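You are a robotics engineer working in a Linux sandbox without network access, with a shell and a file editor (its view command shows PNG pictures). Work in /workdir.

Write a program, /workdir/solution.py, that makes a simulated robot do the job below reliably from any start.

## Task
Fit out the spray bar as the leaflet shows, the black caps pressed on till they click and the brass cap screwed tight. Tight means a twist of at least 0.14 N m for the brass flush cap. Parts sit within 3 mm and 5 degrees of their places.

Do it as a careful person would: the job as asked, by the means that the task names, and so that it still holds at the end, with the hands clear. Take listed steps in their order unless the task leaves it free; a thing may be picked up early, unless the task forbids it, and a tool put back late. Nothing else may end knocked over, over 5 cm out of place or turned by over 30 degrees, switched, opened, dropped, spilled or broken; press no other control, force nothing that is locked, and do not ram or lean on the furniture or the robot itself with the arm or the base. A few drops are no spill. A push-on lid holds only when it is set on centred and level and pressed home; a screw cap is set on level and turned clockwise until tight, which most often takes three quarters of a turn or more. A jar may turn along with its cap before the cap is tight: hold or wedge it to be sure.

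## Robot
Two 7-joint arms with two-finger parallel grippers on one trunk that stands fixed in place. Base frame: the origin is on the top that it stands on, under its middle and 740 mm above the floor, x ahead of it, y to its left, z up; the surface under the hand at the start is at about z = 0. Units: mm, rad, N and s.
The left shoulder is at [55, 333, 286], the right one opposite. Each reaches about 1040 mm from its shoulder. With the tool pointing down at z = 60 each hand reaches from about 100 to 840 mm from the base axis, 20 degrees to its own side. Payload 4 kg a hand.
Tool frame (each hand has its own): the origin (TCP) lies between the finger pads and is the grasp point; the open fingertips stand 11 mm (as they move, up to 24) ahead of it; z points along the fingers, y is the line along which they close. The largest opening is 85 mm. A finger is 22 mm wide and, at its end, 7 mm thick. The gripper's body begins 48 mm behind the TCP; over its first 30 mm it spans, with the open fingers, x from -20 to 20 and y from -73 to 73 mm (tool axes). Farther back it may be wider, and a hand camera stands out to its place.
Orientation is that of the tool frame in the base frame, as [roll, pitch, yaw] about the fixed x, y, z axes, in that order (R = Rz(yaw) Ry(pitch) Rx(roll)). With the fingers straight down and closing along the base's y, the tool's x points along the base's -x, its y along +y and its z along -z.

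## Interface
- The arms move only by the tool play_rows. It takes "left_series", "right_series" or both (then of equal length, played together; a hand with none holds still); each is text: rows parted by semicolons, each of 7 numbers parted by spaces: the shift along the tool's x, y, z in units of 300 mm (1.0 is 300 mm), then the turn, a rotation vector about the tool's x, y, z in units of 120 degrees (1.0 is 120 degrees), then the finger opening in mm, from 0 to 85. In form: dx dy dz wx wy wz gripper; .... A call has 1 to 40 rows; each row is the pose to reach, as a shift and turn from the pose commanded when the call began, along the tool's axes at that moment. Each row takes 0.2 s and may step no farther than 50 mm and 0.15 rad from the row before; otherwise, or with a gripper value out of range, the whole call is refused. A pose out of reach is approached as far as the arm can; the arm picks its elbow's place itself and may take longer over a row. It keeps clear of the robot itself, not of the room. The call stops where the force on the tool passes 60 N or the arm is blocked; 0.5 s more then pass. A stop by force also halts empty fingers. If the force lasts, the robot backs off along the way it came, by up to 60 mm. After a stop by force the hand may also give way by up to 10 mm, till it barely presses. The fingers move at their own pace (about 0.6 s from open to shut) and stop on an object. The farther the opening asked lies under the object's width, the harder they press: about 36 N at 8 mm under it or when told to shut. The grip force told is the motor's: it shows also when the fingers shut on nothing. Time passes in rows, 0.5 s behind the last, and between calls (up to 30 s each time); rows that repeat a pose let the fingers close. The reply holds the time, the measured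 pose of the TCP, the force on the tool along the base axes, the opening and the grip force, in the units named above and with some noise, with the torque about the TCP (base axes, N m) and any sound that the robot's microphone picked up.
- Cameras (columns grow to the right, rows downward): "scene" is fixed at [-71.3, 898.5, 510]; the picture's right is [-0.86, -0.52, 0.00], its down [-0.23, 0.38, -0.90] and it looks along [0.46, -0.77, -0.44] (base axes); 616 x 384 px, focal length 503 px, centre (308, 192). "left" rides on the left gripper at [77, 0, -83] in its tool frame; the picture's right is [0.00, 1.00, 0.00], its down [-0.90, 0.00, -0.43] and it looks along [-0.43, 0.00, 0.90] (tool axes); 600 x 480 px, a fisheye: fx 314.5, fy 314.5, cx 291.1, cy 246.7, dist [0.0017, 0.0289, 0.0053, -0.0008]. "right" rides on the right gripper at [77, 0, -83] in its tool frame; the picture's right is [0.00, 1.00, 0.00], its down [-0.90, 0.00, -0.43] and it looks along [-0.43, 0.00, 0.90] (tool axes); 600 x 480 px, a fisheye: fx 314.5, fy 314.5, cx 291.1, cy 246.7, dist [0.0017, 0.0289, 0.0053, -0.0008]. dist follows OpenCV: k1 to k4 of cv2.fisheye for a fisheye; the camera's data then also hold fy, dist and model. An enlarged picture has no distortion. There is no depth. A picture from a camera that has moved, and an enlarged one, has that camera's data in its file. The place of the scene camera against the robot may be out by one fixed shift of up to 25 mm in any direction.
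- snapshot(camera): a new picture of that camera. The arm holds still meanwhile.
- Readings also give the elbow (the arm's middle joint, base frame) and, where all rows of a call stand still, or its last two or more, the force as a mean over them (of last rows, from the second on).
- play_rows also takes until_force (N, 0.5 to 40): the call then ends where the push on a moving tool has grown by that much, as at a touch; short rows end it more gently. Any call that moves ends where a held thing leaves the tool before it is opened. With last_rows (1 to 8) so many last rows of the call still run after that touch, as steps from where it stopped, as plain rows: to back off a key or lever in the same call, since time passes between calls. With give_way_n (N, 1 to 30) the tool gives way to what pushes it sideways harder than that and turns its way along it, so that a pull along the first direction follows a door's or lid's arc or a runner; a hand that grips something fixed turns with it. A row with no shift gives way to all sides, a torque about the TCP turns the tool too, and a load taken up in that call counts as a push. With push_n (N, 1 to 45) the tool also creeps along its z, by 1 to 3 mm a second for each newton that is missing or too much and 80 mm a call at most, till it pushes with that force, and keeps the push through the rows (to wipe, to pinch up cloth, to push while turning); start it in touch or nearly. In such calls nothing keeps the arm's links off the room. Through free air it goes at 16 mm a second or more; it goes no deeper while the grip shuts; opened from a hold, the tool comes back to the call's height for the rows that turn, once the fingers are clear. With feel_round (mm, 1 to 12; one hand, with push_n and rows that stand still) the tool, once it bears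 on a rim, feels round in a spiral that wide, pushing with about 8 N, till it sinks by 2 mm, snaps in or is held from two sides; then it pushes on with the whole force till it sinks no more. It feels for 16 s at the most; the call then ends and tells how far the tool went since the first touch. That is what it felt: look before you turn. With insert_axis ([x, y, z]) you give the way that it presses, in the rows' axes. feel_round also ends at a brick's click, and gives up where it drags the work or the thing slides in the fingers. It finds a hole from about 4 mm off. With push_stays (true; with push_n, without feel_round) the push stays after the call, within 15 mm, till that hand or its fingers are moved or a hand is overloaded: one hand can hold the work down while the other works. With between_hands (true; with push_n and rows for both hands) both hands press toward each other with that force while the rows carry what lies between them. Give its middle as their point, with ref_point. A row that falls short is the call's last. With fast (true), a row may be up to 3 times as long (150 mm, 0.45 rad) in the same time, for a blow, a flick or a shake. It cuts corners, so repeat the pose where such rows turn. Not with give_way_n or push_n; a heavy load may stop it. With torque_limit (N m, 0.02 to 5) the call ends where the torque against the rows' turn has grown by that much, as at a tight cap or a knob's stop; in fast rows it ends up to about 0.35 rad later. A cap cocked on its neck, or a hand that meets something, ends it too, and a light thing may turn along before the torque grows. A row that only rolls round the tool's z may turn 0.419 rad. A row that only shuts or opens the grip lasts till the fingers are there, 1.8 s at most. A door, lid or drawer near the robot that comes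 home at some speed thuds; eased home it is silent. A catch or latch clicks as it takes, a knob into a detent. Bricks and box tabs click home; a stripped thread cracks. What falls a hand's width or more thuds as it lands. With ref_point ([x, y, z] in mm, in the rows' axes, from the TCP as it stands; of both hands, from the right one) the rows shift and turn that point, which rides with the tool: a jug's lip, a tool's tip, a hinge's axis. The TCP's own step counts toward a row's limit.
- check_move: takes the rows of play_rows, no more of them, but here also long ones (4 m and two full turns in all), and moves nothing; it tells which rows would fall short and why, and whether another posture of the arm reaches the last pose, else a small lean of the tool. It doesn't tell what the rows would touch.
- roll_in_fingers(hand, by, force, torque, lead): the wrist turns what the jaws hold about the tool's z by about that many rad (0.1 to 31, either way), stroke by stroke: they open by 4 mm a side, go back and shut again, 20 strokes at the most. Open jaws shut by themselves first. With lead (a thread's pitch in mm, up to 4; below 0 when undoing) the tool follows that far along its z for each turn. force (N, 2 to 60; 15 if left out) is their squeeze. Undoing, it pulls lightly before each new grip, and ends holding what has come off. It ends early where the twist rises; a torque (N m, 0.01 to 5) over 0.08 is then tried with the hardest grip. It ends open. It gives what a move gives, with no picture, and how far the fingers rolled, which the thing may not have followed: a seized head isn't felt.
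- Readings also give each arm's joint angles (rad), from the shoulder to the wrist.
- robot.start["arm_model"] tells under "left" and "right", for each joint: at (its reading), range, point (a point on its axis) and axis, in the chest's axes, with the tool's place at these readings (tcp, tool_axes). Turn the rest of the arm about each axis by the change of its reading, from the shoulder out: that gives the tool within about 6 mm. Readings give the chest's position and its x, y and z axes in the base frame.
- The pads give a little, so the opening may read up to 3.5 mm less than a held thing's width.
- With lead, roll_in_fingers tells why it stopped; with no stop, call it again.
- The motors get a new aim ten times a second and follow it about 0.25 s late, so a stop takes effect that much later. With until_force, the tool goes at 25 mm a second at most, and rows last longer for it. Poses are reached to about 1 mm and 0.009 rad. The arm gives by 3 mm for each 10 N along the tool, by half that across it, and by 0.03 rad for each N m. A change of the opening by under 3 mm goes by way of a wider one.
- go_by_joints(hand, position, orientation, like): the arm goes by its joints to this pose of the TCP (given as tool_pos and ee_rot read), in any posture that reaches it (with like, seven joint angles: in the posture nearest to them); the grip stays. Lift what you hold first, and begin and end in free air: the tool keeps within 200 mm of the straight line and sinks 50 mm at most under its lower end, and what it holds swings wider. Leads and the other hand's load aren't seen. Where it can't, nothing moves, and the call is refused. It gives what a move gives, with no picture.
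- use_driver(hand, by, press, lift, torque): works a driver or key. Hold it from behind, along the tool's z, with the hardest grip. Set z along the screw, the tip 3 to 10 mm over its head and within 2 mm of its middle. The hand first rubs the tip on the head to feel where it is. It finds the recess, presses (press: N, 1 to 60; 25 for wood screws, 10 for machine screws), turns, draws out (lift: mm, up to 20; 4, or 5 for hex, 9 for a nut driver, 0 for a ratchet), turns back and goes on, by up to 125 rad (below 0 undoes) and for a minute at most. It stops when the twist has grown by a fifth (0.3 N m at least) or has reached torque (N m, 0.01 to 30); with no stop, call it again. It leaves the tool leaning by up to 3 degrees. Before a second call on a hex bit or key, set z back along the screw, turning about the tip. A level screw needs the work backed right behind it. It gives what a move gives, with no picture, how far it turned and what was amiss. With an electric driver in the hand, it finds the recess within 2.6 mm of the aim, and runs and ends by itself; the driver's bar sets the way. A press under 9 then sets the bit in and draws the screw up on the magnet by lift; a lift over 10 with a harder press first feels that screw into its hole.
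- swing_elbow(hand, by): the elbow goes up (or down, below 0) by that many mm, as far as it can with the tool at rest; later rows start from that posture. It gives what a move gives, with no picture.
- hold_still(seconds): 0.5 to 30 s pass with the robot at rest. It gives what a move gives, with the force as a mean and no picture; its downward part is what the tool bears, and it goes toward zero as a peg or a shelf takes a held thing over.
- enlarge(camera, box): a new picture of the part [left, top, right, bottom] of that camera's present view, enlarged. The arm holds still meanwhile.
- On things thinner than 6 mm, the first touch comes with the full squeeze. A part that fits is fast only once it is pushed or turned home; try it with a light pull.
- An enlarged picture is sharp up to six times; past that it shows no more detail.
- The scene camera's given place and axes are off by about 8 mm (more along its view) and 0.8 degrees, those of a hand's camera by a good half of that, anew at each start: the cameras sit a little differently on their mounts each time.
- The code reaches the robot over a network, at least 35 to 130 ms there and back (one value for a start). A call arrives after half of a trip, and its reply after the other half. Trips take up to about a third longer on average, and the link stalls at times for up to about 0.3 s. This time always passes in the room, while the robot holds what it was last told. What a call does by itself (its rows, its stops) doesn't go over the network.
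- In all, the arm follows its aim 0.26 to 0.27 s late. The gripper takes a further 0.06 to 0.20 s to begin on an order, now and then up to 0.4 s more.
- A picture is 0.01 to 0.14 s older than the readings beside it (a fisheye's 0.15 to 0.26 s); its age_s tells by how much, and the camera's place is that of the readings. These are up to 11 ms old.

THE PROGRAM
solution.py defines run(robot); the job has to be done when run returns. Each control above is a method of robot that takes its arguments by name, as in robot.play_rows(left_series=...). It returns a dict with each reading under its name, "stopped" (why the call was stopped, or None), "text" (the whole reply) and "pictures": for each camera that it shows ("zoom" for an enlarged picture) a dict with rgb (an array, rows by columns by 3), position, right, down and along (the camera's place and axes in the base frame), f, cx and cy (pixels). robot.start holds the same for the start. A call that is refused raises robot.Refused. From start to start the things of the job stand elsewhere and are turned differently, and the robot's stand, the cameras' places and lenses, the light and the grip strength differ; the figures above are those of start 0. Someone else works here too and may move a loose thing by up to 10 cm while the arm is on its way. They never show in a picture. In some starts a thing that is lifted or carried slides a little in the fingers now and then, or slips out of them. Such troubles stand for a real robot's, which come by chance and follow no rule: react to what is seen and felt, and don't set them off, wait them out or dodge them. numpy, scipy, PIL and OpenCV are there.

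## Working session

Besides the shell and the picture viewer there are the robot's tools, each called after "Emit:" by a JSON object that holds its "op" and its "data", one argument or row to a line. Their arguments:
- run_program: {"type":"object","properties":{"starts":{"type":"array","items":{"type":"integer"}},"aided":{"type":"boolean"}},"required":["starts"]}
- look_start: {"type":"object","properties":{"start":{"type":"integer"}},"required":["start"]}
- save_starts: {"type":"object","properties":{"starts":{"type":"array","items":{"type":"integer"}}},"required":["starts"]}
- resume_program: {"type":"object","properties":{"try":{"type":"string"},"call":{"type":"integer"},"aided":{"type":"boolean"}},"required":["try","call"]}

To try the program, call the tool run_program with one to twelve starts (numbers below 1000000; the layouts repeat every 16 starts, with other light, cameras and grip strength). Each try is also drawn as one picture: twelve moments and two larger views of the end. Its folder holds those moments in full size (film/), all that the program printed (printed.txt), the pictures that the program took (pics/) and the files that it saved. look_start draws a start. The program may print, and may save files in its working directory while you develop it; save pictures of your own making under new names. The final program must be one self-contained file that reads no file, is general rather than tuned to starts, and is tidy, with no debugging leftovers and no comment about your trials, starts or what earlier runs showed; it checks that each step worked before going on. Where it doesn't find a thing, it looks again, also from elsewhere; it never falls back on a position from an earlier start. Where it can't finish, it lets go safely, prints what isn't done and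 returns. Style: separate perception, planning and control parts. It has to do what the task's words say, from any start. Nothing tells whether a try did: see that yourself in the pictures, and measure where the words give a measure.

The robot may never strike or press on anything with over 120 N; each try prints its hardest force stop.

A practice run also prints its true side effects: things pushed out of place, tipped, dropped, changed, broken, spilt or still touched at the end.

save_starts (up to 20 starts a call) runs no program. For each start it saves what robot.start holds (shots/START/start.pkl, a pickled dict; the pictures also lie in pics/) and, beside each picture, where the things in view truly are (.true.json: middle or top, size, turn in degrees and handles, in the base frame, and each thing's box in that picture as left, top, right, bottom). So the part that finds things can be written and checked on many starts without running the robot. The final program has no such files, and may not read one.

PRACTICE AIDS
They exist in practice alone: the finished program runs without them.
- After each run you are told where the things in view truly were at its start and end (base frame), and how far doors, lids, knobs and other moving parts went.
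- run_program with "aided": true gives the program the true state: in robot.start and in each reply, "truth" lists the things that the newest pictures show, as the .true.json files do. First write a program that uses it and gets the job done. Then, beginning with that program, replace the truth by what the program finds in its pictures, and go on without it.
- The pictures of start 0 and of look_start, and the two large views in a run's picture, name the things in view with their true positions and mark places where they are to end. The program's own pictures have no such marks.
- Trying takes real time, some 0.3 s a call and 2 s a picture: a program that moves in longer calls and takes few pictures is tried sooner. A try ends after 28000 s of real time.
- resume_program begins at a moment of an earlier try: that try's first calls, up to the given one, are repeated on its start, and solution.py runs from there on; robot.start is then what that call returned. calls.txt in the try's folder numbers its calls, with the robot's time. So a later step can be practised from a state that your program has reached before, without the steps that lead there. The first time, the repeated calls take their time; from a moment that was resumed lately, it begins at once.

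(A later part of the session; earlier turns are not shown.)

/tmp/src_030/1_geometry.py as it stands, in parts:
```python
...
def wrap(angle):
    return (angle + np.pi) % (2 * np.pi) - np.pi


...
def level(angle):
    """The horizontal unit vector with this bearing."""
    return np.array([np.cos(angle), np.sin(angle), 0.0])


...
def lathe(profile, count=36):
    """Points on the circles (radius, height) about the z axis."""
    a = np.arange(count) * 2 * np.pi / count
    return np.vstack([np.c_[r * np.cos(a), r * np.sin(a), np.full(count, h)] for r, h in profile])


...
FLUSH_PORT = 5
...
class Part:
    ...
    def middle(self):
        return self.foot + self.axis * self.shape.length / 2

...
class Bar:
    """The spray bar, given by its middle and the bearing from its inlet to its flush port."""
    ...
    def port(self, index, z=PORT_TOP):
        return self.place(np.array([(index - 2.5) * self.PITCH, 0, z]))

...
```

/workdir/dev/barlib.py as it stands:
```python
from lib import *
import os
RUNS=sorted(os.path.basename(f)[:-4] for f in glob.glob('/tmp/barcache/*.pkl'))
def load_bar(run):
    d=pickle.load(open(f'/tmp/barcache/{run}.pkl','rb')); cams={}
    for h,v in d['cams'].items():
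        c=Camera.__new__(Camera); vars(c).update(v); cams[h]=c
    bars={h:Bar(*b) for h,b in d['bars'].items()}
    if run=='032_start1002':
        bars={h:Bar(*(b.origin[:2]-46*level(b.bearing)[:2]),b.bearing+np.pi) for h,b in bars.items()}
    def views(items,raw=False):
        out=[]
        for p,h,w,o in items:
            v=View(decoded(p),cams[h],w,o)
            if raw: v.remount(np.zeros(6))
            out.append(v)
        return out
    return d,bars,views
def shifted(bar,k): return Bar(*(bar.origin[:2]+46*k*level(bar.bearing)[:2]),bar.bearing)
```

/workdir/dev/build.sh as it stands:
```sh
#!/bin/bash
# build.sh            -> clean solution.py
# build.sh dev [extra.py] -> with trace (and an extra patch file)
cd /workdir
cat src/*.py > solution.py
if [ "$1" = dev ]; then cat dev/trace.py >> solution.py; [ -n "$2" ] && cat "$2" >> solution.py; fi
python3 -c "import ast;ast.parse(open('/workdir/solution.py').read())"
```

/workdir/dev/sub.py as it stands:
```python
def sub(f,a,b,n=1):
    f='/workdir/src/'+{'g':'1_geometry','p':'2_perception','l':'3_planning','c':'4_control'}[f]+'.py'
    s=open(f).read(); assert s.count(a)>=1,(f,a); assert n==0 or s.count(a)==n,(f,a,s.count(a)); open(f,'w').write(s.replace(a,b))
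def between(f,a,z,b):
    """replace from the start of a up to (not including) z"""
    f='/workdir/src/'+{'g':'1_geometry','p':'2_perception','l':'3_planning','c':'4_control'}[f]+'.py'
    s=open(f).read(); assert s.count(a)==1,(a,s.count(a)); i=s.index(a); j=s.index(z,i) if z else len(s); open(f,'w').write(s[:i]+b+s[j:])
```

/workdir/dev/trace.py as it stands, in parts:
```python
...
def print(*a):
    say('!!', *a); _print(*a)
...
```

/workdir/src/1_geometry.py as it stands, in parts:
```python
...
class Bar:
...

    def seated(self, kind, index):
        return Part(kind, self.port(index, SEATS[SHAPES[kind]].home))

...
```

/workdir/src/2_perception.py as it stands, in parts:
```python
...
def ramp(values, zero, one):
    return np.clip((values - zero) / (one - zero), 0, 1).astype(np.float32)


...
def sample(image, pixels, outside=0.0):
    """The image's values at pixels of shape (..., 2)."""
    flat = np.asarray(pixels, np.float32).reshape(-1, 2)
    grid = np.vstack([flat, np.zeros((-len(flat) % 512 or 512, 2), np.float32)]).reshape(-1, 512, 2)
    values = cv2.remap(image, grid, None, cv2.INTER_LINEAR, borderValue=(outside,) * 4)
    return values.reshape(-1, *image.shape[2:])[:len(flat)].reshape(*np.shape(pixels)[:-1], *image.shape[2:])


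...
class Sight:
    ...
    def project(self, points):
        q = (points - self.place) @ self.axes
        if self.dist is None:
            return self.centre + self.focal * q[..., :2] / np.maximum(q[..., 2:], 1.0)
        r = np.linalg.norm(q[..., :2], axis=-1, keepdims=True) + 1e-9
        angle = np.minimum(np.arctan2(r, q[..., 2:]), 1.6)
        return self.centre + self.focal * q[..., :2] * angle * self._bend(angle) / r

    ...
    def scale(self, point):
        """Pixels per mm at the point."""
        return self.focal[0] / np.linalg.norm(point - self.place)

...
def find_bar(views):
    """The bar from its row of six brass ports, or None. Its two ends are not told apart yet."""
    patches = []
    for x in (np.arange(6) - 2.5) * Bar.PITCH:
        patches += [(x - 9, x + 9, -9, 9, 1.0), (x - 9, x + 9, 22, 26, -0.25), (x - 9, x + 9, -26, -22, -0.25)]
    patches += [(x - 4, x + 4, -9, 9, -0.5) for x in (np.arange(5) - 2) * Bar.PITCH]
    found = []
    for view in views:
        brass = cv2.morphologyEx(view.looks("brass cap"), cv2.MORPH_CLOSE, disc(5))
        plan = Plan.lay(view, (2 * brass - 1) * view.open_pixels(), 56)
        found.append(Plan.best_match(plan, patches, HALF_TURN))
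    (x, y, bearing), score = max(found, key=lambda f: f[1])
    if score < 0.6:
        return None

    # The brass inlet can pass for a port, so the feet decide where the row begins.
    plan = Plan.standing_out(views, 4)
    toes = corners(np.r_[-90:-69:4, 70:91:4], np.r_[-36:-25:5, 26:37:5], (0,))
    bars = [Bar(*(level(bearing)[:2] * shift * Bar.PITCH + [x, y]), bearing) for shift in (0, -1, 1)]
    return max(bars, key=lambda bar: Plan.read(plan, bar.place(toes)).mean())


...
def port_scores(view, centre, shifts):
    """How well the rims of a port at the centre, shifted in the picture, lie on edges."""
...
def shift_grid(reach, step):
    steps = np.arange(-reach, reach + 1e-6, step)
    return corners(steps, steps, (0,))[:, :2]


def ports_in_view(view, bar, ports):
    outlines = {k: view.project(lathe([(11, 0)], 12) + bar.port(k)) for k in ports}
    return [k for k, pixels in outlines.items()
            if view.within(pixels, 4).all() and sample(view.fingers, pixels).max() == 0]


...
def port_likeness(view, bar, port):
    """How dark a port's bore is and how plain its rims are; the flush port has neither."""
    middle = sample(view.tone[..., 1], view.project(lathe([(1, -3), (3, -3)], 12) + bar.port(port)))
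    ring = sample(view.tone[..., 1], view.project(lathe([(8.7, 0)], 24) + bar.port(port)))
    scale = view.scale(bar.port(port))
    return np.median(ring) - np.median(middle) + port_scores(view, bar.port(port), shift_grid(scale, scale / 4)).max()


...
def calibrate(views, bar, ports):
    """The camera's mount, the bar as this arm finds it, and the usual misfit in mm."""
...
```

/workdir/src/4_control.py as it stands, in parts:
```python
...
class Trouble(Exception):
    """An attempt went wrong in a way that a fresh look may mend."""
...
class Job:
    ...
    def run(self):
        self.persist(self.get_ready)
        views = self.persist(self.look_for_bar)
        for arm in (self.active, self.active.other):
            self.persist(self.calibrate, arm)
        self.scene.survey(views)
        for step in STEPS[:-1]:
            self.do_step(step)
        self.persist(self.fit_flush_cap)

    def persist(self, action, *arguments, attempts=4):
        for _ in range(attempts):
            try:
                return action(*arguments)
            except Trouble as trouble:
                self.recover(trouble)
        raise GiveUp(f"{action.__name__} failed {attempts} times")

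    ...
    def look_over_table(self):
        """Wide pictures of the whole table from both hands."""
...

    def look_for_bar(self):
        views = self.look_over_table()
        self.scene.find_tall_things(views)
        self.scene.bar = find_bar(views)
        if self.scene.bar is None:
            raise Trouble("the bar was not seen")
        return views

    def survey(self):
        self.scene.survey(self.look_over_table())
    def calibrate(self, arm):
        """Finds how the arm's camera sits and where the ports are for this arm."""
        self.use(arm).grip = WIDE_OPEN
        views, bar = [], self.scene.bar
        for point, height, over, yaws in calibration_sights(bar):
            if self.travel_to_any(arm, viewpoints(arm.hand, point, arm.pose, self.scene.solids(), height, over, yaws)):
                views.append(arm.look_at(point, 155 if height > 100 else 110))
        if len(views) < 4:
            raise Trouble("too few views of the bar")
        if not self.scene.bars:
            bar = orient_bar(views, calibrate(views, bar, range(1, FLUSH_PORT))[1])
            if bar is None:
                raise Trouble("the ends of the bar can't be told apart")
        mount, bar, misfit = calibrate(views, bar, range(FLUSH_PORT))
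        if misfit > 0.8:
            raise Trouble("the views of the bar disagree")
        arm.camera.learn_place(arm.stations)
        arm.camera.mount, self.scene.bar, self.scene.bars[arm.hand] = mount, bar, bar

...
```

```bash
cd /workdir; cp -r src /tmp/src_032; cat dev/sub.py; cd dev; python3 - <<'EOF'
from sub import *
between('p','def port_likeness(view, bar, port):','def calibrate(views, bar, ports):','''def port_looks(view, bar, port):
    """How open a port looks, by its dark bore and its plain rims, and how much like solid brass."""
    centre = bar.port(port)
    bore = sample(view.tone[..., 1], view.project(lathe([(1, -3), (3, -3)], 12) + centre))
    ring = sample(view.tone[..., 1], view.project(lathe([(8.7, 0)], 24) + centre))
    rims = port_scores(view, centre, shift_grid(view.scale(centre), view.scale(centre) / 4)).max()
    brass = sample(view.looks("brass cap"), view.project(lathe([(3, 0), (6, 0)], 12) + centre))
    return np.median(ring) - np.median(bore) + rims, brass.mean()


def orient_bar(views, bar):
    """The bar as calibrated views show it, with five open ports and then the solid flush port; else None.

    A row that was found from afar may be turned round, or be out by one port.
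    """
    def agreement(guess):
        looks = [[port_looks(view, guess, k) for view in views if ports_in_view(view, guess, [k])] for k in range(6)]
        openness, solidity = np.array([np.mean(seen or [(0, 0)], axis=0) for seen in looks]).T
        return ramp(openness[:FLUSH_PORT].min(), 2.4, 4.0) * ramp(solidity[FLUSH_PORT], 0.4, 0.9)

    guesses = [Bar(*bar.shifted(by).origin[:2], bar.bearing + half) for by in (0, -1, 1) for half in (0, np.pi)]
    best = max(guesses, key=agreement)
    return best if agreement(best) > 0.25 else None


''')
EOF
grep -n "def orient_bar" -B12 -A20 ../src/2_perception.py
```

```text
def sub(f,a,b,n=1):
    f='/workdir/src/'+{'g':'1_geometry','p':'2_perception','l':'3_planning','c':'4_control'}[f]+'.py'
    s=open(f).read(); assert s.count(a)>=1,(f,a); assert n==0 or s.count(a)==n,(f,a,s.count(a)); open(f,'w').write(s.replace(a,b))
def between(f,a,z,b):
    """replace from the start of a up to (not including) z"""
    f='/workdir/src/'+{'g':'1_geometry','p':'2_perception','l':'3_planning','c':'4_control'}[f]+'.py'
    s=open(f).read(); assert s.count(a)==1,(a,s.count(a)); i=s.index(a); j=s.index(z,i) if z else len(s); open(f,'w').write(s[:i]+b+s[j:])
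397-
398-
399-def port_looks(view, bar, port):
400-    """How open a port looks, by its dark bore and its plain rims, and how much like solid brass."""
401-    centre = bar.port(port)
402-    bore = sample(view.tone[..., 1], view.project(lathe([(1, -3), (3, -3)], 12) + centre))
403-    ring = sample(view.tone[..., 1], view.project(lathe([(8.7, 0)], 24) + centre))
404-    rims = port_scores(view, centre, shift_grid(view.scale(centre), view.scale(centre) / 4)).max()
405-    brass = sample(view.looks("brass cap"), view.project(lathe([(3, 0), (6, 0)], 12) + centre))
406-    return np.median(ring) - np.median(bore) + rims, brass.mean()
407-
408-
409:def orient_bar(views, bar):
410-    """The bar as calibrated views show it, with five open ports and then the solid flush port; else None.
411-
412-    A row that was found from afar may be turned round, or be out by one port.
413-    """
414-    def agreement(guess):
415-        looks = [[port_looks(view, guess, k) for view in views if ports_in_view(view, guess, [k])] for k in range(6)]
416-        openness, solidity = np.array([np.mean(seen or [(0, 0)], axis=0) for seen in looks]).T
417-        return ramp(openness[:FLUSH_PORT].min(), 2.4, 4.0) * ramp(solidity[FLUSH_PORT], 0.4, 0.9)
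418-
419-    guesses = [Bar(*bar.shifted(by).origin[:2], bar.bearing + half) for by in (0, -1, 1) for half in (0, np.pi)]
420-    best = max(guesses, key=agreement)
421-    return best if agreement(best) > 0.25 else None
422-
423-
424-def calibrate(views, bar, ports):
425-    """The camera's mount, the bar as this arm finds it, and the usual misfit in mm."""
426-    spread = np.array([4, 4, 10, 0.01, 0.01, 0.01])
427-    guess = np.r_[np.zeros(6), bar.origin[:2], bar.bearing]
428-
429-    def misfits(x, marks):
```

```bash
cd /workdir/dev; python3 - <<'EOF'
from sub import *
sub('g','''    def seated(self, kind, index):''','''    def shifted(self, ports, turned=0.0):
        """The bar moved along itself by so many ports, and turned about its new middle."""
        return Bar(*self.port(2.5 + ports)[:2], self.bearing + turned)

    def seated(self, kind, index):''')
sub('p','''    guesses = [Bar(*bar.shifted(by).origin[:2], bar.bearing + half) for by in (0, -1, 1) for half in (0, np.pi)]
    best = max(guesses, key=agreement)
''','''    best = max((bar.shifted(by, turned) for by in (0, -1, 1) for turned in (0, np.pi)), key=agreement)
''')
sub('p','''    # The brass inlet can pass for a port, so the feet decide where the row begins.
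''','''    # The brass inlet can pass for a port; the feet tell where the row most likely begins.
''')
sub('p','''    bars = [Bar(*(level(bearing)[:2] * shift * Bar.PITCH + [x, y]), bearing) for shift in (0, -1, 1)]
''','''    bars = [Bar(x, y, bearing).shifted(by) for by in (0, -1, 1)]
''')
sub('c','''        for arm in (self.active, self.active.other):
            self.persist(self.calibrate, arm)
''','''        self.persist(self.calibrate, self.active.other)
''')
sub('c','''    def look_for_bar(self):
        views = self.look_over_table()
''','''    def look_for_bar(self):
        """Finds the bar from afar and makes sure of it from close by. Returns the wide pictures."""
        views = self.look_over_table()
''')
sub('c','''            raise Trouble("the bar was not seen")
        return views
''','''            raise Trouble("the bar was not seen")
        self.calibrate(self.active)
        return views
''')
sub('c','''raise Trouble("the ends of the bar can't be told apart")''','''raise Trouble("the ports of the bar were not made out")''')
EOF
cat > t44.py <<'EOF'
from barlib import *
for run in RUNS[int(sys.argv[1])::2]:
    d,bars,views=load_bar(run)
    wide=views(d['wide'],True); bar=bars['right']
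    f=find_bar(wide)
    k=round((f.origin-bar.origin)@level(f.bearing)/46); f=f.shifted(-k)
    s=f'{run:14s}'
    for by in (-1,0,1):
        close=views(d['close']['right'],True)
        b=orient_bar(close,calibrate(close,f.shifted(by),range(1,5))[1])
        if b is None: s+='  NONE'; continue
        m,b,mis=calibrate(close,b,range(5))
        ok=np.linalg.norm(b.origin-bar.origin)<1 and abs(wrap(b.bearing-bar.bearing))<0.01
        s+=f"  {'ok ' if ok else 'BAD'} {np.linalg.norm(b.origin-bar.origin):.2f} {mis:.2f}"
    print(s,flush=True)
EOF
(timeout 560 python3 t44.py 0 > /tmp/a0.txt & timeout 560 python3 t44.py 1 > /tmp/a1.txt; wait); sort /tmp/a0.txt /tmp/a1.txt
```

```text
016_start10     ok  0.03 0.31  ok  0.00 0.29  ok  0.03 0.31
016_start11     ok  0.01 0.16  ok  0.00 0.18  ok  0.01 0.16
016_start6      ok  0.02 0.31  ok  0.00 0.31  ok  0.01 0.30
016_start7      ok  0.01 0.27  ok  0.00 0.27  ok  0.01 0.26
017_start0      ok  0.01 0.22  ok  0.00 0.21  ok  0.00 0.21
017_start2      ok  0.02 0.23  ok  0.01 0.22  ok  0.03 0.24
017_start3      ok  0.02 0.57  ok  0.00 0.57  ok  0.02 0.54
017_start4      ok  0.00 0.34  ok  0.00 0.30  ok  0.00 0.32
017_start5      ok  0.01 0.33  ok  0.00 0.35  ok  0.01 0.34
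017_start8      ok  0.00 0.17  ok  0.01 0.15  ok  0.01 0.16
018_start13     ok  0.01 0.25  ok  0.00 0.26  ok  0.03 0.26
018_start14     ok  0.01 0.23  ok  0.01 0.21  ok  0.00 0.21
018_start15     ok  0.03 0.60  ok  0.01 0.62  ok  0.01 0.60
018_start17     ok  0.02 0.20  ok  0.01 0.20  ok  0.02 0.20
018_start28     ok  0.02 0.27  ok  0.00 0.24  ok  0.02 0.24
018_start9      ok  0.02 0.28  ok  0.00 0.31  ok  0.01 0.29
019_start102    ok  0.02 0.14  ok  0.00 0.16  ok  0.01 0.15
019_start103    ok  0.00 0.19  ok  0.00 0.19  ok  0.01 0.20
019_start106    ok  0.00 0.14  ok  0.00 0.15  ok  0.02 0.15
019_start110    ok  0.01 0.22  ok  0.01 0.21  ok  0.01 0.20
019_start111    ok  0.01 0.21  ok  0.00 0.22  ok  0.01 0.22
019_start97     ok  0.00 0.18  ok  0.00 0.19  ok  0.01 0.18
019_start99     ok  0.04 0.21  ok  0.02 0.22  ok  0.02 0.23
024_start106    ok  0.01 0.20  ok  0.00 0.21  ok  0.00 0.20
024_start108    ok  0.02 0.22  ok  0.00 0.22  ok  0.02 0.19
024_start202    ok  0.02 0.25  ok  0.00 0.26  ok  0.02 0.23
024_start203    ok  0.02 0.26  ok  0.00 0.26  ok  0.02 0.26
024_start204    ok  0.02 0.27  ok  0.00 0.29  ok  0.02 0.29
024_start209    ok  0.01 0.28  ok  0.01 0.25  ok  0.00 0.30
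024_start214    ok  0.03 0.38  ok  0.00 0.39  ok  0.01 0.42
024_start215    ok  0.00 0.24  ok  0.01 0.24  ok  0.02 0.24
025_start300    ok  0.02 0.13  ok  0.00 0.13  ok  0.01 0.14
025_start301    ok  0.02 0.49  ok  0.00 0.51  ok  0.04 0.50
025_start302    ok  0.00 0.31  ok  0.00 0.28  ok  0.00 0.30
025_start303    ok  0.03 0.28  ok  0.00 0.28  ok  0.02 0.29
025_start304    ok  0.02 0.22  ok  0.00 0.21  ok  0.01 0.23
025_start305    ok  0.01 0.46  ok  0.00 0.45  ok  0.00 0.48
025_start306    ok  0.01 0.16  ok  0.01 0.14  ok  0.01 0.16
025_start307    ok  0.00 0.22  ok  0.00 0.24  ok  0.02 0.24
025_start308    ok  0.00 0.24  ok  0.00 0.23  ok  0.01 0.22
025_start309    ok  0.01 0.39  ok  0.01 0.38  ok  0.02 0.35
025_start310    ok  0.01 0.15  ok  0.00 0.15  ok  0.01 0.14
025_start311    ok  0.02 0.22  ok  0.00 0.22  ok  0.01 0.22
031_start1002   ok  0.01 0.24  ok  0.00 0.23  ok  0.00 0.24
032_start1002   ok  0.03 0.18  ok  0.01 0.18  ok  0.03 0.18
032_start1012   ok  0.01 0.15  ok  0.00 0.14  ok  0.01 0.13
032_start1013   ok  0.02 0.20  ok  0.01 0.18  ok  0.02 0.20
032_start1014   ok  0.01 0.15  ok  0.00 0.15  ok  0.02 0.15
032_start1015   ok  0.00 0.23  ok  0.01 0.24  ok  0.02 0.23
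032_start1016   ok  0.05 0.33  ok  0.00 0.36  ok  0.02 0.31
032_start1017   ok  0.02 0.23  ok  0.00 0.22  ok  0.01 0.21
032_start1018   ok  0.01 0.25  ok  0.00 0.25  ok  0.01 0.25
032_start1019   ok  0.01 0.32  ok  0.01 0.30  ok  0.02 0.31
032_start1020   ok  0.00 0.19  ok  0.01 0.19  ok  0.01 0.19
032_start1021   ok  0.04 0.17  ok  0.00 0.18  ok  0.00 0.17
032_start1022   ok  0.00 0.17  ok  0.00 0.19  ok  0.02 0.16
```

```bash
cd /workdir; grep -h "^ *calibrate" runs/0{16,17,18,19,24,25,31,32}_*/log.txt | grep -o "float64([0-9.]*)" | tr -d 'float()' | sed 's/^64//' | sort -n | awk '{a[NR]=$1} END{print NR, a[int(NR*.5)], a[int(NR*.9)], a[NR-5],a[NR-4],a[NR-3],a[NR-2],a[NR-1],a[NR]}'; cat runs/032_start1002/printed.txt | cut -c1-200 | head -40; grep -n "stopped\|STOP" runs/032_start1002/log.txt | cut -c1-260 | grep -v "touch\|grown" | head
```

```text
168 0.23 0.35 0.54 0.56 0.57 0.58 0.59 0.62
Trying again: a blue tip is no longer where it was
Trying again: no way to take a black cap
Trying again: no way to take a black cap
Trying again: what looked like a black cap is none
Trying again: no way to take a black cap
Trying again: no way to take a black cap
Trying again: no way to take a black cap
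Trying again: no way to take a black cap
Trying again: the black cap slipped out of the fingers
Trying again: the black cap is not under the hand
Trying again: no way to take a black cap
Trying again: no way to take a black cap
Trying again: the black cap could not be located
Trying again: what looked like a black cap is none
Trying again: the black cap is not under the hand
Trying again: no way to take a black cap
Trying again: the black cap could not be located
Trying again: no way to take a black cap
Trying again: the black cap could not be located
Trying again: what looked like a black cap is none
Trying again: no way to take a black cap
Trying again: no way to take a black cap
Trying again: no way to take a black cap
Trying again: the black cap could not be located
Trying again: no way to take a black cap
Stopping: too many attempts failed.
Not done: black cap on port 5, brass cap on port 6, tightening the brass cap.
sim 1202 s, real 1868 s, cpu 488 s, calls 673
139:124   t=198.3 play l 9 {'until_force': 9} [214.9 148.5  89. ] [89.8 -9.8 -0.1] F [0.0, -0.1, 0.1] T [-0.01, -0.01, 0.0] w 19.2 41.0 q [1.1 0.4 0.2 2.4 0.1 0.6 0.5] {'stopped': 'row 9 : the force on the tool ch'}
193:164   t=260.1 play l 9 {'until_force': 9} [207.6  48.4  87.4] [-119.9   49.3    0.2] F [-0.2, -0.2, 0.9] T [-0.01, 0.01, 0.03] w 18.9 40.8 q [ 1.8  0.9  0.5  1.7  0.2  1.2 -2.5] {'stopped': 'row 9 : the force on the tool ch'}
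230:190   t=289.3 play l 5 {'until_force': 9} [215.8  61.  101.8] [-90.    0.1   0.3] F [-0.1, 1.1, 0.4] T [-0.01, 0.03, 0.01] w 13.2 40.8 q [ 1.5  0.4  0.6  2.3 -0.4  0.6 -2.2] {'stopped': 'row 5 : the force on the tool ch'}
264:216   t=320.8 play l 5 {'until_force': 9} [214.3 107.9 103.9] [-89.9   0.    0.1] F [-0.2, 0.3, 1.1] T [0.03, 0.0, -0.03] w 13.2 40.6 q [ 1.5  0.3  0.7  2.4 -0.4  0.6 -2.1] {'stopped': 'row 5 : the force on the tool ch'}
291:236   t=348.4 play l 5 {'until_force': 9} [215.4 151.6 106.6] [-90.3   0.2  -0.1] F [-0.1, -0.2, -0.1] T [-0.01, 0.0, -0.02] w 13.0 41.4 q [ 1.5  0.3  0.7  2.5 -0.4  0.5 -2. ] {'stopped': 'row 5 : the force on the tool ch'}
292:237   t=357.0 play l 2 {'push_n': 9, 'feel_round': 3, 'insert_axis': [-0.004, 0.0016, 1.0]} [213.6 156.1 101.8] [-90.5  -1.2   0.7] F [-0.2, -2.4, 1.7] T [-0.04, -0.06, 0.04] w 13.0 40.8 q [ 1.4  0.3  0.7  2.5 -0.4  0.5 -1.9] {'stopped': 'row 2 : it sank a
496:394   t=604.0 play l 10 {'until_force': 9} [214.3 195.4  95. ] [ 90.2 -19.6  -0.1] F [1.2, -0.3, 1.0] T [-0.02, -0.02, 0.01] w 30.0 41.2 q [1.  0.4 0.  2.3 0.3 0.7 0.3] {'stopped': 'row 10: the force on the tool ch'}
497:395   t=611.7 play l 2 {'push_n': 9, 'feel_round': 3, 'insert_axis': [0.3354, 0.0015, 0.9421]} [214.9 192.9  86.5] [ 90.4 -20.3   0.2] F [1.5, -2.4, -1.9] T [0.05, -0.02, 0.06] w 30.0 41.1 q [1.  0.4 0.  2.3 0.3 0.7 0.3] {'stopped': 'row 2 : it sank and be
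565:446   t=698.3 play l 2  [258.9  49.   32.6] [-0.  29.6  0.4] F [0.4, -1.5, 1.5] T [-0.05, 0.0, -0.03] w 11.6 0.1 q [ 0.4  0.9 -0.4  1.8 -0.   0.9  2.4] {'stopped': 'row 2 : the force on the tool pa', 'stops so far': '1, the hardest at 60 N'}
```

```bash
cd /workdir; sed -n 1,330p src/3_planning.py
```

```text
# ======================================================================================
# Planning: reach, clear ways, holds on a part and poses to look from
# ======================================================================================

UPPER_ARM, FOREARM, WRIST = 421.0, 314.0, 309.5
POINTING_DOWN = np.diag([-1.0, 1.0, -1.0])
ROW_SHIFT, ROW_TURN = 45.0, 0.13
MOST_LEAN = np.radians(68)


class Pose:
    """A pose of the tool. With no lean it points down; a positive lean lifts the camera's side."""

    def __init__(self, position, yaw, lean=0.0, roll=0.0):
        self.position, self.angles = np.array(position, float), np.array([yaw, lean, roll], float)
        self.yaw, self.lean = yaw, lean
        self.rotation = Rotation.from_euler("ZYX", self.angles).as_matrix() @ POINTING_DOWN
        self.wrist = self.position - self.rotation[:, 2] * WRIST

    @classmethod
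    def of(cls, position, rotation):
        return cls(position, *Rotation.from_matrix(rotation @ POINTING_DOWN).as_euler("ZYX"))

    @classmethod
    def putting(cls, tool_point, point, yaw, lean=0.0):
        """The pose that brings a point of the tool frame to a point of the room."""
        return cls(point - cls(point, yaw, lean).rotation @ tool_point, yaw, lean)

    def shifted(self, shift):
        return Pose(self.position + shift, *self.angles)

    def raised(self, by):
        return self.shifted(UP * by)

    def at_height(self, z):
        return self.raised(z - self.position[2])

    def angle_to(self, other):
        return Rotation.from_matrix(self.rotation.T @ other.rotation).magnitude()

    def to_room(self, part):
        return part.moved(self.rotation, self.position)

    def to_tool(self, part):
        return part.moved(self.rotation.T, -self.position @ self.rotation)


def cheapest(options, surcharge):
    """Yields the options (cost, thing) by cost plus surcharge, working out few of the surcharges."""
    ready = []
    for order, (cost, thing) in enumerate(sorted(options, key=lambda option: option[0])):
        while ready and ready[0][0] <= cost:
            yield heapq.heappop(ready)[2]
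        extra = surcharge(thing)
        if np.isfinite(extra):
            heapq.heappush(ready, (cost + extra, order, thing))
    while ready:
        yield heapq.heappop(ready)[2]


# ---- Reach ----

Posture = namedtuple("Posture", "span bearing bend pitch twist forearm")


def posture(hand, pose):
    """The arm with its elbow up: its span and bearing from shoulder to wrist; the wrist's bend and how
    much of it is downward, for below 0 the wrist may flip; the hand's twist, which is 0 at the stop
    of the last joint; and the way that the forearm points."""
    reach = pose.wrist - SHOULDERS[hand]
    span, bearing = np.linalg.norm(reach), bearing_of(reach)
    inner = np.arccos(np.clip((span ** 2 + FOREARM ** 2 - UPPER_ARM ** 2) / (2 * span * FOREARM), -1, 1))
    slope = np.arcsin(reach[2] / span) - inner
    forearm, across = level(bearing) * np.cos(slope) + UP * np.sin(slope), level(bearing + np.pi / 2)
    x, y, z = pose.rotation.T
    pitch = np.cross(forearm, z) @ across
    hinge = np.cross(forearm, z) * np.sign(pitch) + 0.3 * across
    bend, twist = np.arccos(np.clip(forearm @ z, -1, 1)), np.arctan2(-hinge @ x, hinge @ y)
    return Posture(span, bearing, bend, pitch, twist, forearm)


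def slack(hand, pose):
    """How far the pose is from the arm's limits: below 0 is out of reach, 1 is at ease."""
    span, bearing, bend, _, twist, _ = posture(hand, pose)
    return min((span - 246) / 40, (725 - span) / 50, (2.0 - bend) / 0.3, (abs(twist) - 0.15) / 0.5,
               (2.5 - SIDE[hand] * bearing) / 0.6, (1.8 + SIDE[hand] * bearing) / 0.5, 1.0)


def strain(hand, *poses, least_slack=0.12):
    """The cost of working at these poses."""
    least = min(slack(hand, pose) for pose in poses)
    if least < least_slack:
        return np.inf
    flipping = 4 * max(0.0, 0.25 - min(posture(hand, pose).pitch for pose in poses))
    crossing_over = max(0.0, -SIDE[hand] * poses[0].wrist[1] - 150) / 200
    return 0.8 * (1 - least) ** 2 + flipping + crossing_over


def wound_yaw(hand, pose):
    """The pose's yaw, with the whole turns that keep the last joint within its range."""
    _, bearing, _, _, twist, _ = posture(hand, pose)
    near = bearing + SIDE[hand] * (SIDE[hand] * twist % (2 * np.pi))
    return near + wrap(pose.yaw - near)


def remoteness(a, b):
    """About how far the hand's body moves between two poses."""
    return np.linalg.norm(a.position - b.position) + 100 * a.angle_to(b)


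def turning(hand, start, goal):
    return abs(wound_yaw(hand, goal) - wound_yaw(hand, start))


def hand_for(point, busy):
    """The hand on the point's side; near the middle, the one that is busy already."""
    return busy if abs(point[1]) < 130 else "left" if point[1] > 0 else "right"


# ---- Clearance ----

def skin(block, spacing):
    """Points on the faces of a block given by its corners."""
    points = []
    for a, b, c in block[ConvexHull(block).simplices]:
        count = int(max(np.linalg.norm(b - a), np.linalg.norm(c - a), np.linalg.norm(c - b)) / spacing) + 1
        shares = [(i, j) for i in range(count + 1) for j in range(count + 1 - i)]
        points.append(a + np.array(shares) / count @ [b - a, c - a])
    points = np.vstack([block] + points)
    return points[np.unique(np.round(points / (0.6 * spacing)), axis=0, return_index=True)[1]]


@lru_cache(maxsize=None)
def hand_skin(opening):
    return np.vstack([skin(block, 8) for block in finger_blocks(opening)] + [skin(block, 22) for block in HAND_BLOCKS])


def tool_skin(opening, held=None):
    points = hand_skin(round(opening))
    return points if held is None else np.vstack([points, held.solid.vertices])


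FOREARM_SKIN = lathe([(46, -back) for back in range(0, 270, 30)] + [(60, -280), (60, -340)], 10)


def clearance(hand, pose, points, solids, enough=15.0):
    """The gap between the solids and the forearm or points of the tool frame; far below 0 if these reach the table."""
    points = points @ pose.rotation.T + pose.position
    if points[:, 2].min() < 0.3:
        return -10.0
    points = np.vstack([points, FOREARM_SKIN @ frame_along(posture(hand, pose).forearm).T + pose.wrist])
    gap, low, high = enough, points.min(0) - enough, points.max(0) + enough
    for solid in solids:
        if (solid.low < high).all() and (solid.high > low).all():
            near = points[points[:, 2] < solid.high[2] + enough]
            near = near[((near > solid.low - enough) & (near < solid.high + enough)).all(1)]
            if len(near):
                gap = min(gap, solid.distance(near).min())
    return gap


def effort(hand, poses, openings, solids, least_gap, least_slack=0.12):
    """The cost of reaching the poses and of how closely the hand passes things there."""
    cost, gap = strain(hand, *poses, least_slack=least_slack), np.inf
    for pose, opening in product(poses, openings) if np.isfinite(cost) else ():
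        gap = min(gap, clearance(hand, pose, tool_skin(opening), solids))
        if gap < least_gap:
            return np.inf
    return cost + crowding(gap - least_gap)


def crowding(spare):
    return np.inf if spare < 0 else 1.2 * max(0.0, 1 - spare / 9) ** 2


# ---- Ways ----

def in_rows(curve, shift=ROW_SHIFT):
    """Poses along a curve, a function of 0..1, spaced closely enough to be played as rows."""
    coarse = [curve(s) for s in np.linspace(0, 1, 9)]
    steps = [max(np.linalg.norm(b.position - a.position) / shift, a.angle_to(b) / ROW_TURN)
             for a, b in zip(coarse, coarse[1:])]
    count = max(1, int(np.ceil(8 * max(steps))))
    return [curve(i / count) for i in range(1, count + 1)]


def line(start, goal, shift=ROW_SHIFT, whole_turn=None):
    """The straight way, turning the short way unless the yaw's whole change is given."""
    change = wrap(goal.angles - start.angles)
    if whole_turn is not None:
        change[0] = whole_turn
    return in_rows(lambda s: Pose(start.position + s * (goal.position - start.position),
                                  *(start.angles + s * change)), shift)


def rolled(start, angle, step):
    """The start, and poses that roll the tool about its own axis from there."""
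    angles = np.linspace(0, angle, int(np.ceil(abs(angle) / step)) + 1)
    return [Pose.of(start.position, start.rotation @ about_z(a)) for a in angles]


def beeline(hand, start, goal):
    return line(start, goal, whole_turn=wound_yaw(hand, goal) - wound_yaw(hand, start))


def arc(hand, start, goal, upright=False):
    """The way on which the wrist swings round the shoulder; if upright, with no lean in its middle half."""
    def polar(pose):
        x, y, _ = pose.wrist - SHOULDERS[hand]
        return np.r_[np.hypot(x, y), np.arctan2(y, x), pose.position[2], wound_yaw(hand, pose), pose.angles[1:]]

    first, last = polar(start), polar(goal)

    def curve(s):
        radius, bearing, z, *angles = first + s * (last - first)
        if upright:
            angles[1] = start.lean * max(1 - 4 * s, 0) + goal.lean * max(4 * s - 3, 0)
        wrist = SHOULDERS[hand] + radius * level(bearing)
        return Pose(wrist + Pose(wrist, *angles).rotation[:, 2] * WRIST, *angles).at_height(z)

    return in_rows(curve)


def plain_ways(hand, start, goal, points, solids):
    """Yields clear ways within reach, the low and straight ones first. They pass things more
    closely than usual only over the start and the goal, and no more closely than these do."""
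    ends = [(pose.position[:2], clearance(hand, pose, points, solids)) for pose in (start, goal)]
    ease = min(slack(hand, start), slack(hand, goal), 0.1) - 0.02
    pitch = min(posture(hand, start).pitch, posture(hand, goal).pitch, 0.2) - 0.08

    def is_clear(pose):
        least = min(gap + 0.1 * np.linalg.norm(pose.position[:2] - spot) for spot, gap in ends)
        return clearance(hand, pose, points, solids) > min(least, 13.0) - 1.0

    routes = [beeline, arc] + ([partial(arc, upright=True)] if max(abs(start.lean), abs(goal.lean)) > 0.3 else [])
    top = max(start.position[2], goal.position[2])
    for height in (None, top, top + 6, top + 25, top + 60, top + 110, top + 170, max(top + 10, 360.0)):
        first, last = (start, goal) if height is None else (start.at_height(height), goal.at_height(height))
        for route in routes:
            way = route(hand, first, last)
            if first.position[2] > start.position[2] + 1:
                way = line(start, first, 35) + way
            if last.position[2] > goal.position[2] + 1:
                way = way + [last] + line(last, goal, 35)
            if all(slack(hand, pose) > ease and posture(hand, pose).pitch > pitch for pose in way) and \
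                    all(is_clear(pose) for pose in with_halves([start] + way)):
                yield way


def ways(hand, start, goal, points, solids, routes=()):
    """Yields the lowest of the ways by the routes, each a list of poses to pass; then the plain
    ways; and last those that go round by a pose beside the start or the goal."""
    def is_free(stop, least_gap=13.0):
        return slack(hand, stop) > 0.15 and clearance(hand, stop, points, solids) > least_gap - 1

    def through(stops):
        way = []
        for a, b in zip([start] + stops, stops + [goal]):
            leg = next(plain_ways(hand, a, b, points, solids), None)
            if leg is None:
                return
            way += leg
        yield way

    by_routes = [way for stops in routes if all(map(is_free, stops)) for way in through(stops)]
    yield from sorted(by_routes, key=lambda way: sum(pose.position[2] - start.position[2] + 10 for pose in way))[:1]
    yield from plain_ways(hand, start, goal, points, solids)
    detours = [(end, end.shifted(reach * level(bearing) + 20 * UP))
               for reach in (100, 240) for end in (start, goal) for bearing in np.arange(8) * np.pi / 4]
    detours = [stop for end, stop in detours if is_free(stop, max(13.0, clearance(hand, end, points, solids)))]
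    detours.sort(key=lambda stop: sum(np.linalg.norm(stop.position - end.position) for end in (start, goal)))
    for stop in detours[:12]:
        yield from through([stop])


def with_halves(way):
    for a, b in zip(way, way[1:]):
        yield Pose((a.position + b.position) / 2, *(a.angles + wrap(b.angles - a.angles) / 2))
        yield b


# ---- Holding a part and putting it down ----

Grasp = namedtuple("Grasp", "hand pose held width opening way_out")
Placing = namedtuple("Placing", "pose port")
OVER_GRASP, OVER_ENTRY, CARRYING_HEIGHT, BESIDE_BAR = 35.0, 10.0, 45.0, 75.0


def swing(held):
    """The lean of the tool at which a held part stands upright."""
    return np.arctan2(held.axis[0], -held.axis[2])


def centred(held):
    """A part in the tool frame as the shut pads leave it: midway between them."""
    return Part(held.kind, held.foot * [1, 0, 1], held.axis * [1, 0, 1])


def is_square(held):
    """Whether a held part lies flat between the pads, not askew."""
    return abs(held.axis[1]) < 0.05


def free_length(held, width):
    """How far a held part's foot stands out from between the pads."""
    heights = np.arange(0, held.shape.length, 0.1)
    x, _, z = (held.foot + heights[:, None] * held.axis).T
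    return heights[((np.abs(x) <= PAD_HALF_WIDTH) & (z <= fingertip(width))).argmax()]


def catching_height(held, width):
    """The height of its foot at which a held part can be let go. Pads that hold a tip by its
    flange stop on the strainer, and the tip has to drop the rest of the way."""
    seat = SEATS[held.shape]
    return seat.entry - 1.5 if held.shape is TIP and free_length(held, width) < 6 else seat.caught


def lay_pads(kind, lean, axis, band, aside, direct):
    """How the pads best lie on a band of a resting part, whose axis is given in the tool frame:
    the cost and the part in that frame, or None. A direct grip leaves the part's foot free."""
    radius, low, high = band
    shape, tip, up = SHAPES[kind], fingertip(2 * radius), Pose(UP, 0, lean).rotation[2]
    middles = corners(np.arange(-12, 12.1, 0.5), (0,), tip + np.arange(-20, 6.1, 0.5))
    feet = middles - axis * (low + high) / 2

    def depth_on_pads(heights, offsets):
        marks = feet[:, None] + (axis * heights[:, None] + np.cross([0, 1, 0], axis) * offsets[:, None])
        return np.minimum(PAD_HALF_WIDTH - np.abs(marks[..., 0]), tip - marks[..., 2])
```

```bash
cd /workdir/dev; python3 - <<'EOF'
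from sub import *
sub('c','if misfit > 0.8:','if misfit > 1.0:')
EOF
cd ..; cat dev/trace.py | grep -n "port_likeness\|orient_bar\|for name in" ; dev/build.sh dev
```

```text
44:for n in ('locate', 'fit_on_port', 'find_bar', 'find_leaflet', 'find_far_edge', 'find_racks', 'orient_bar'): traced(n)
```

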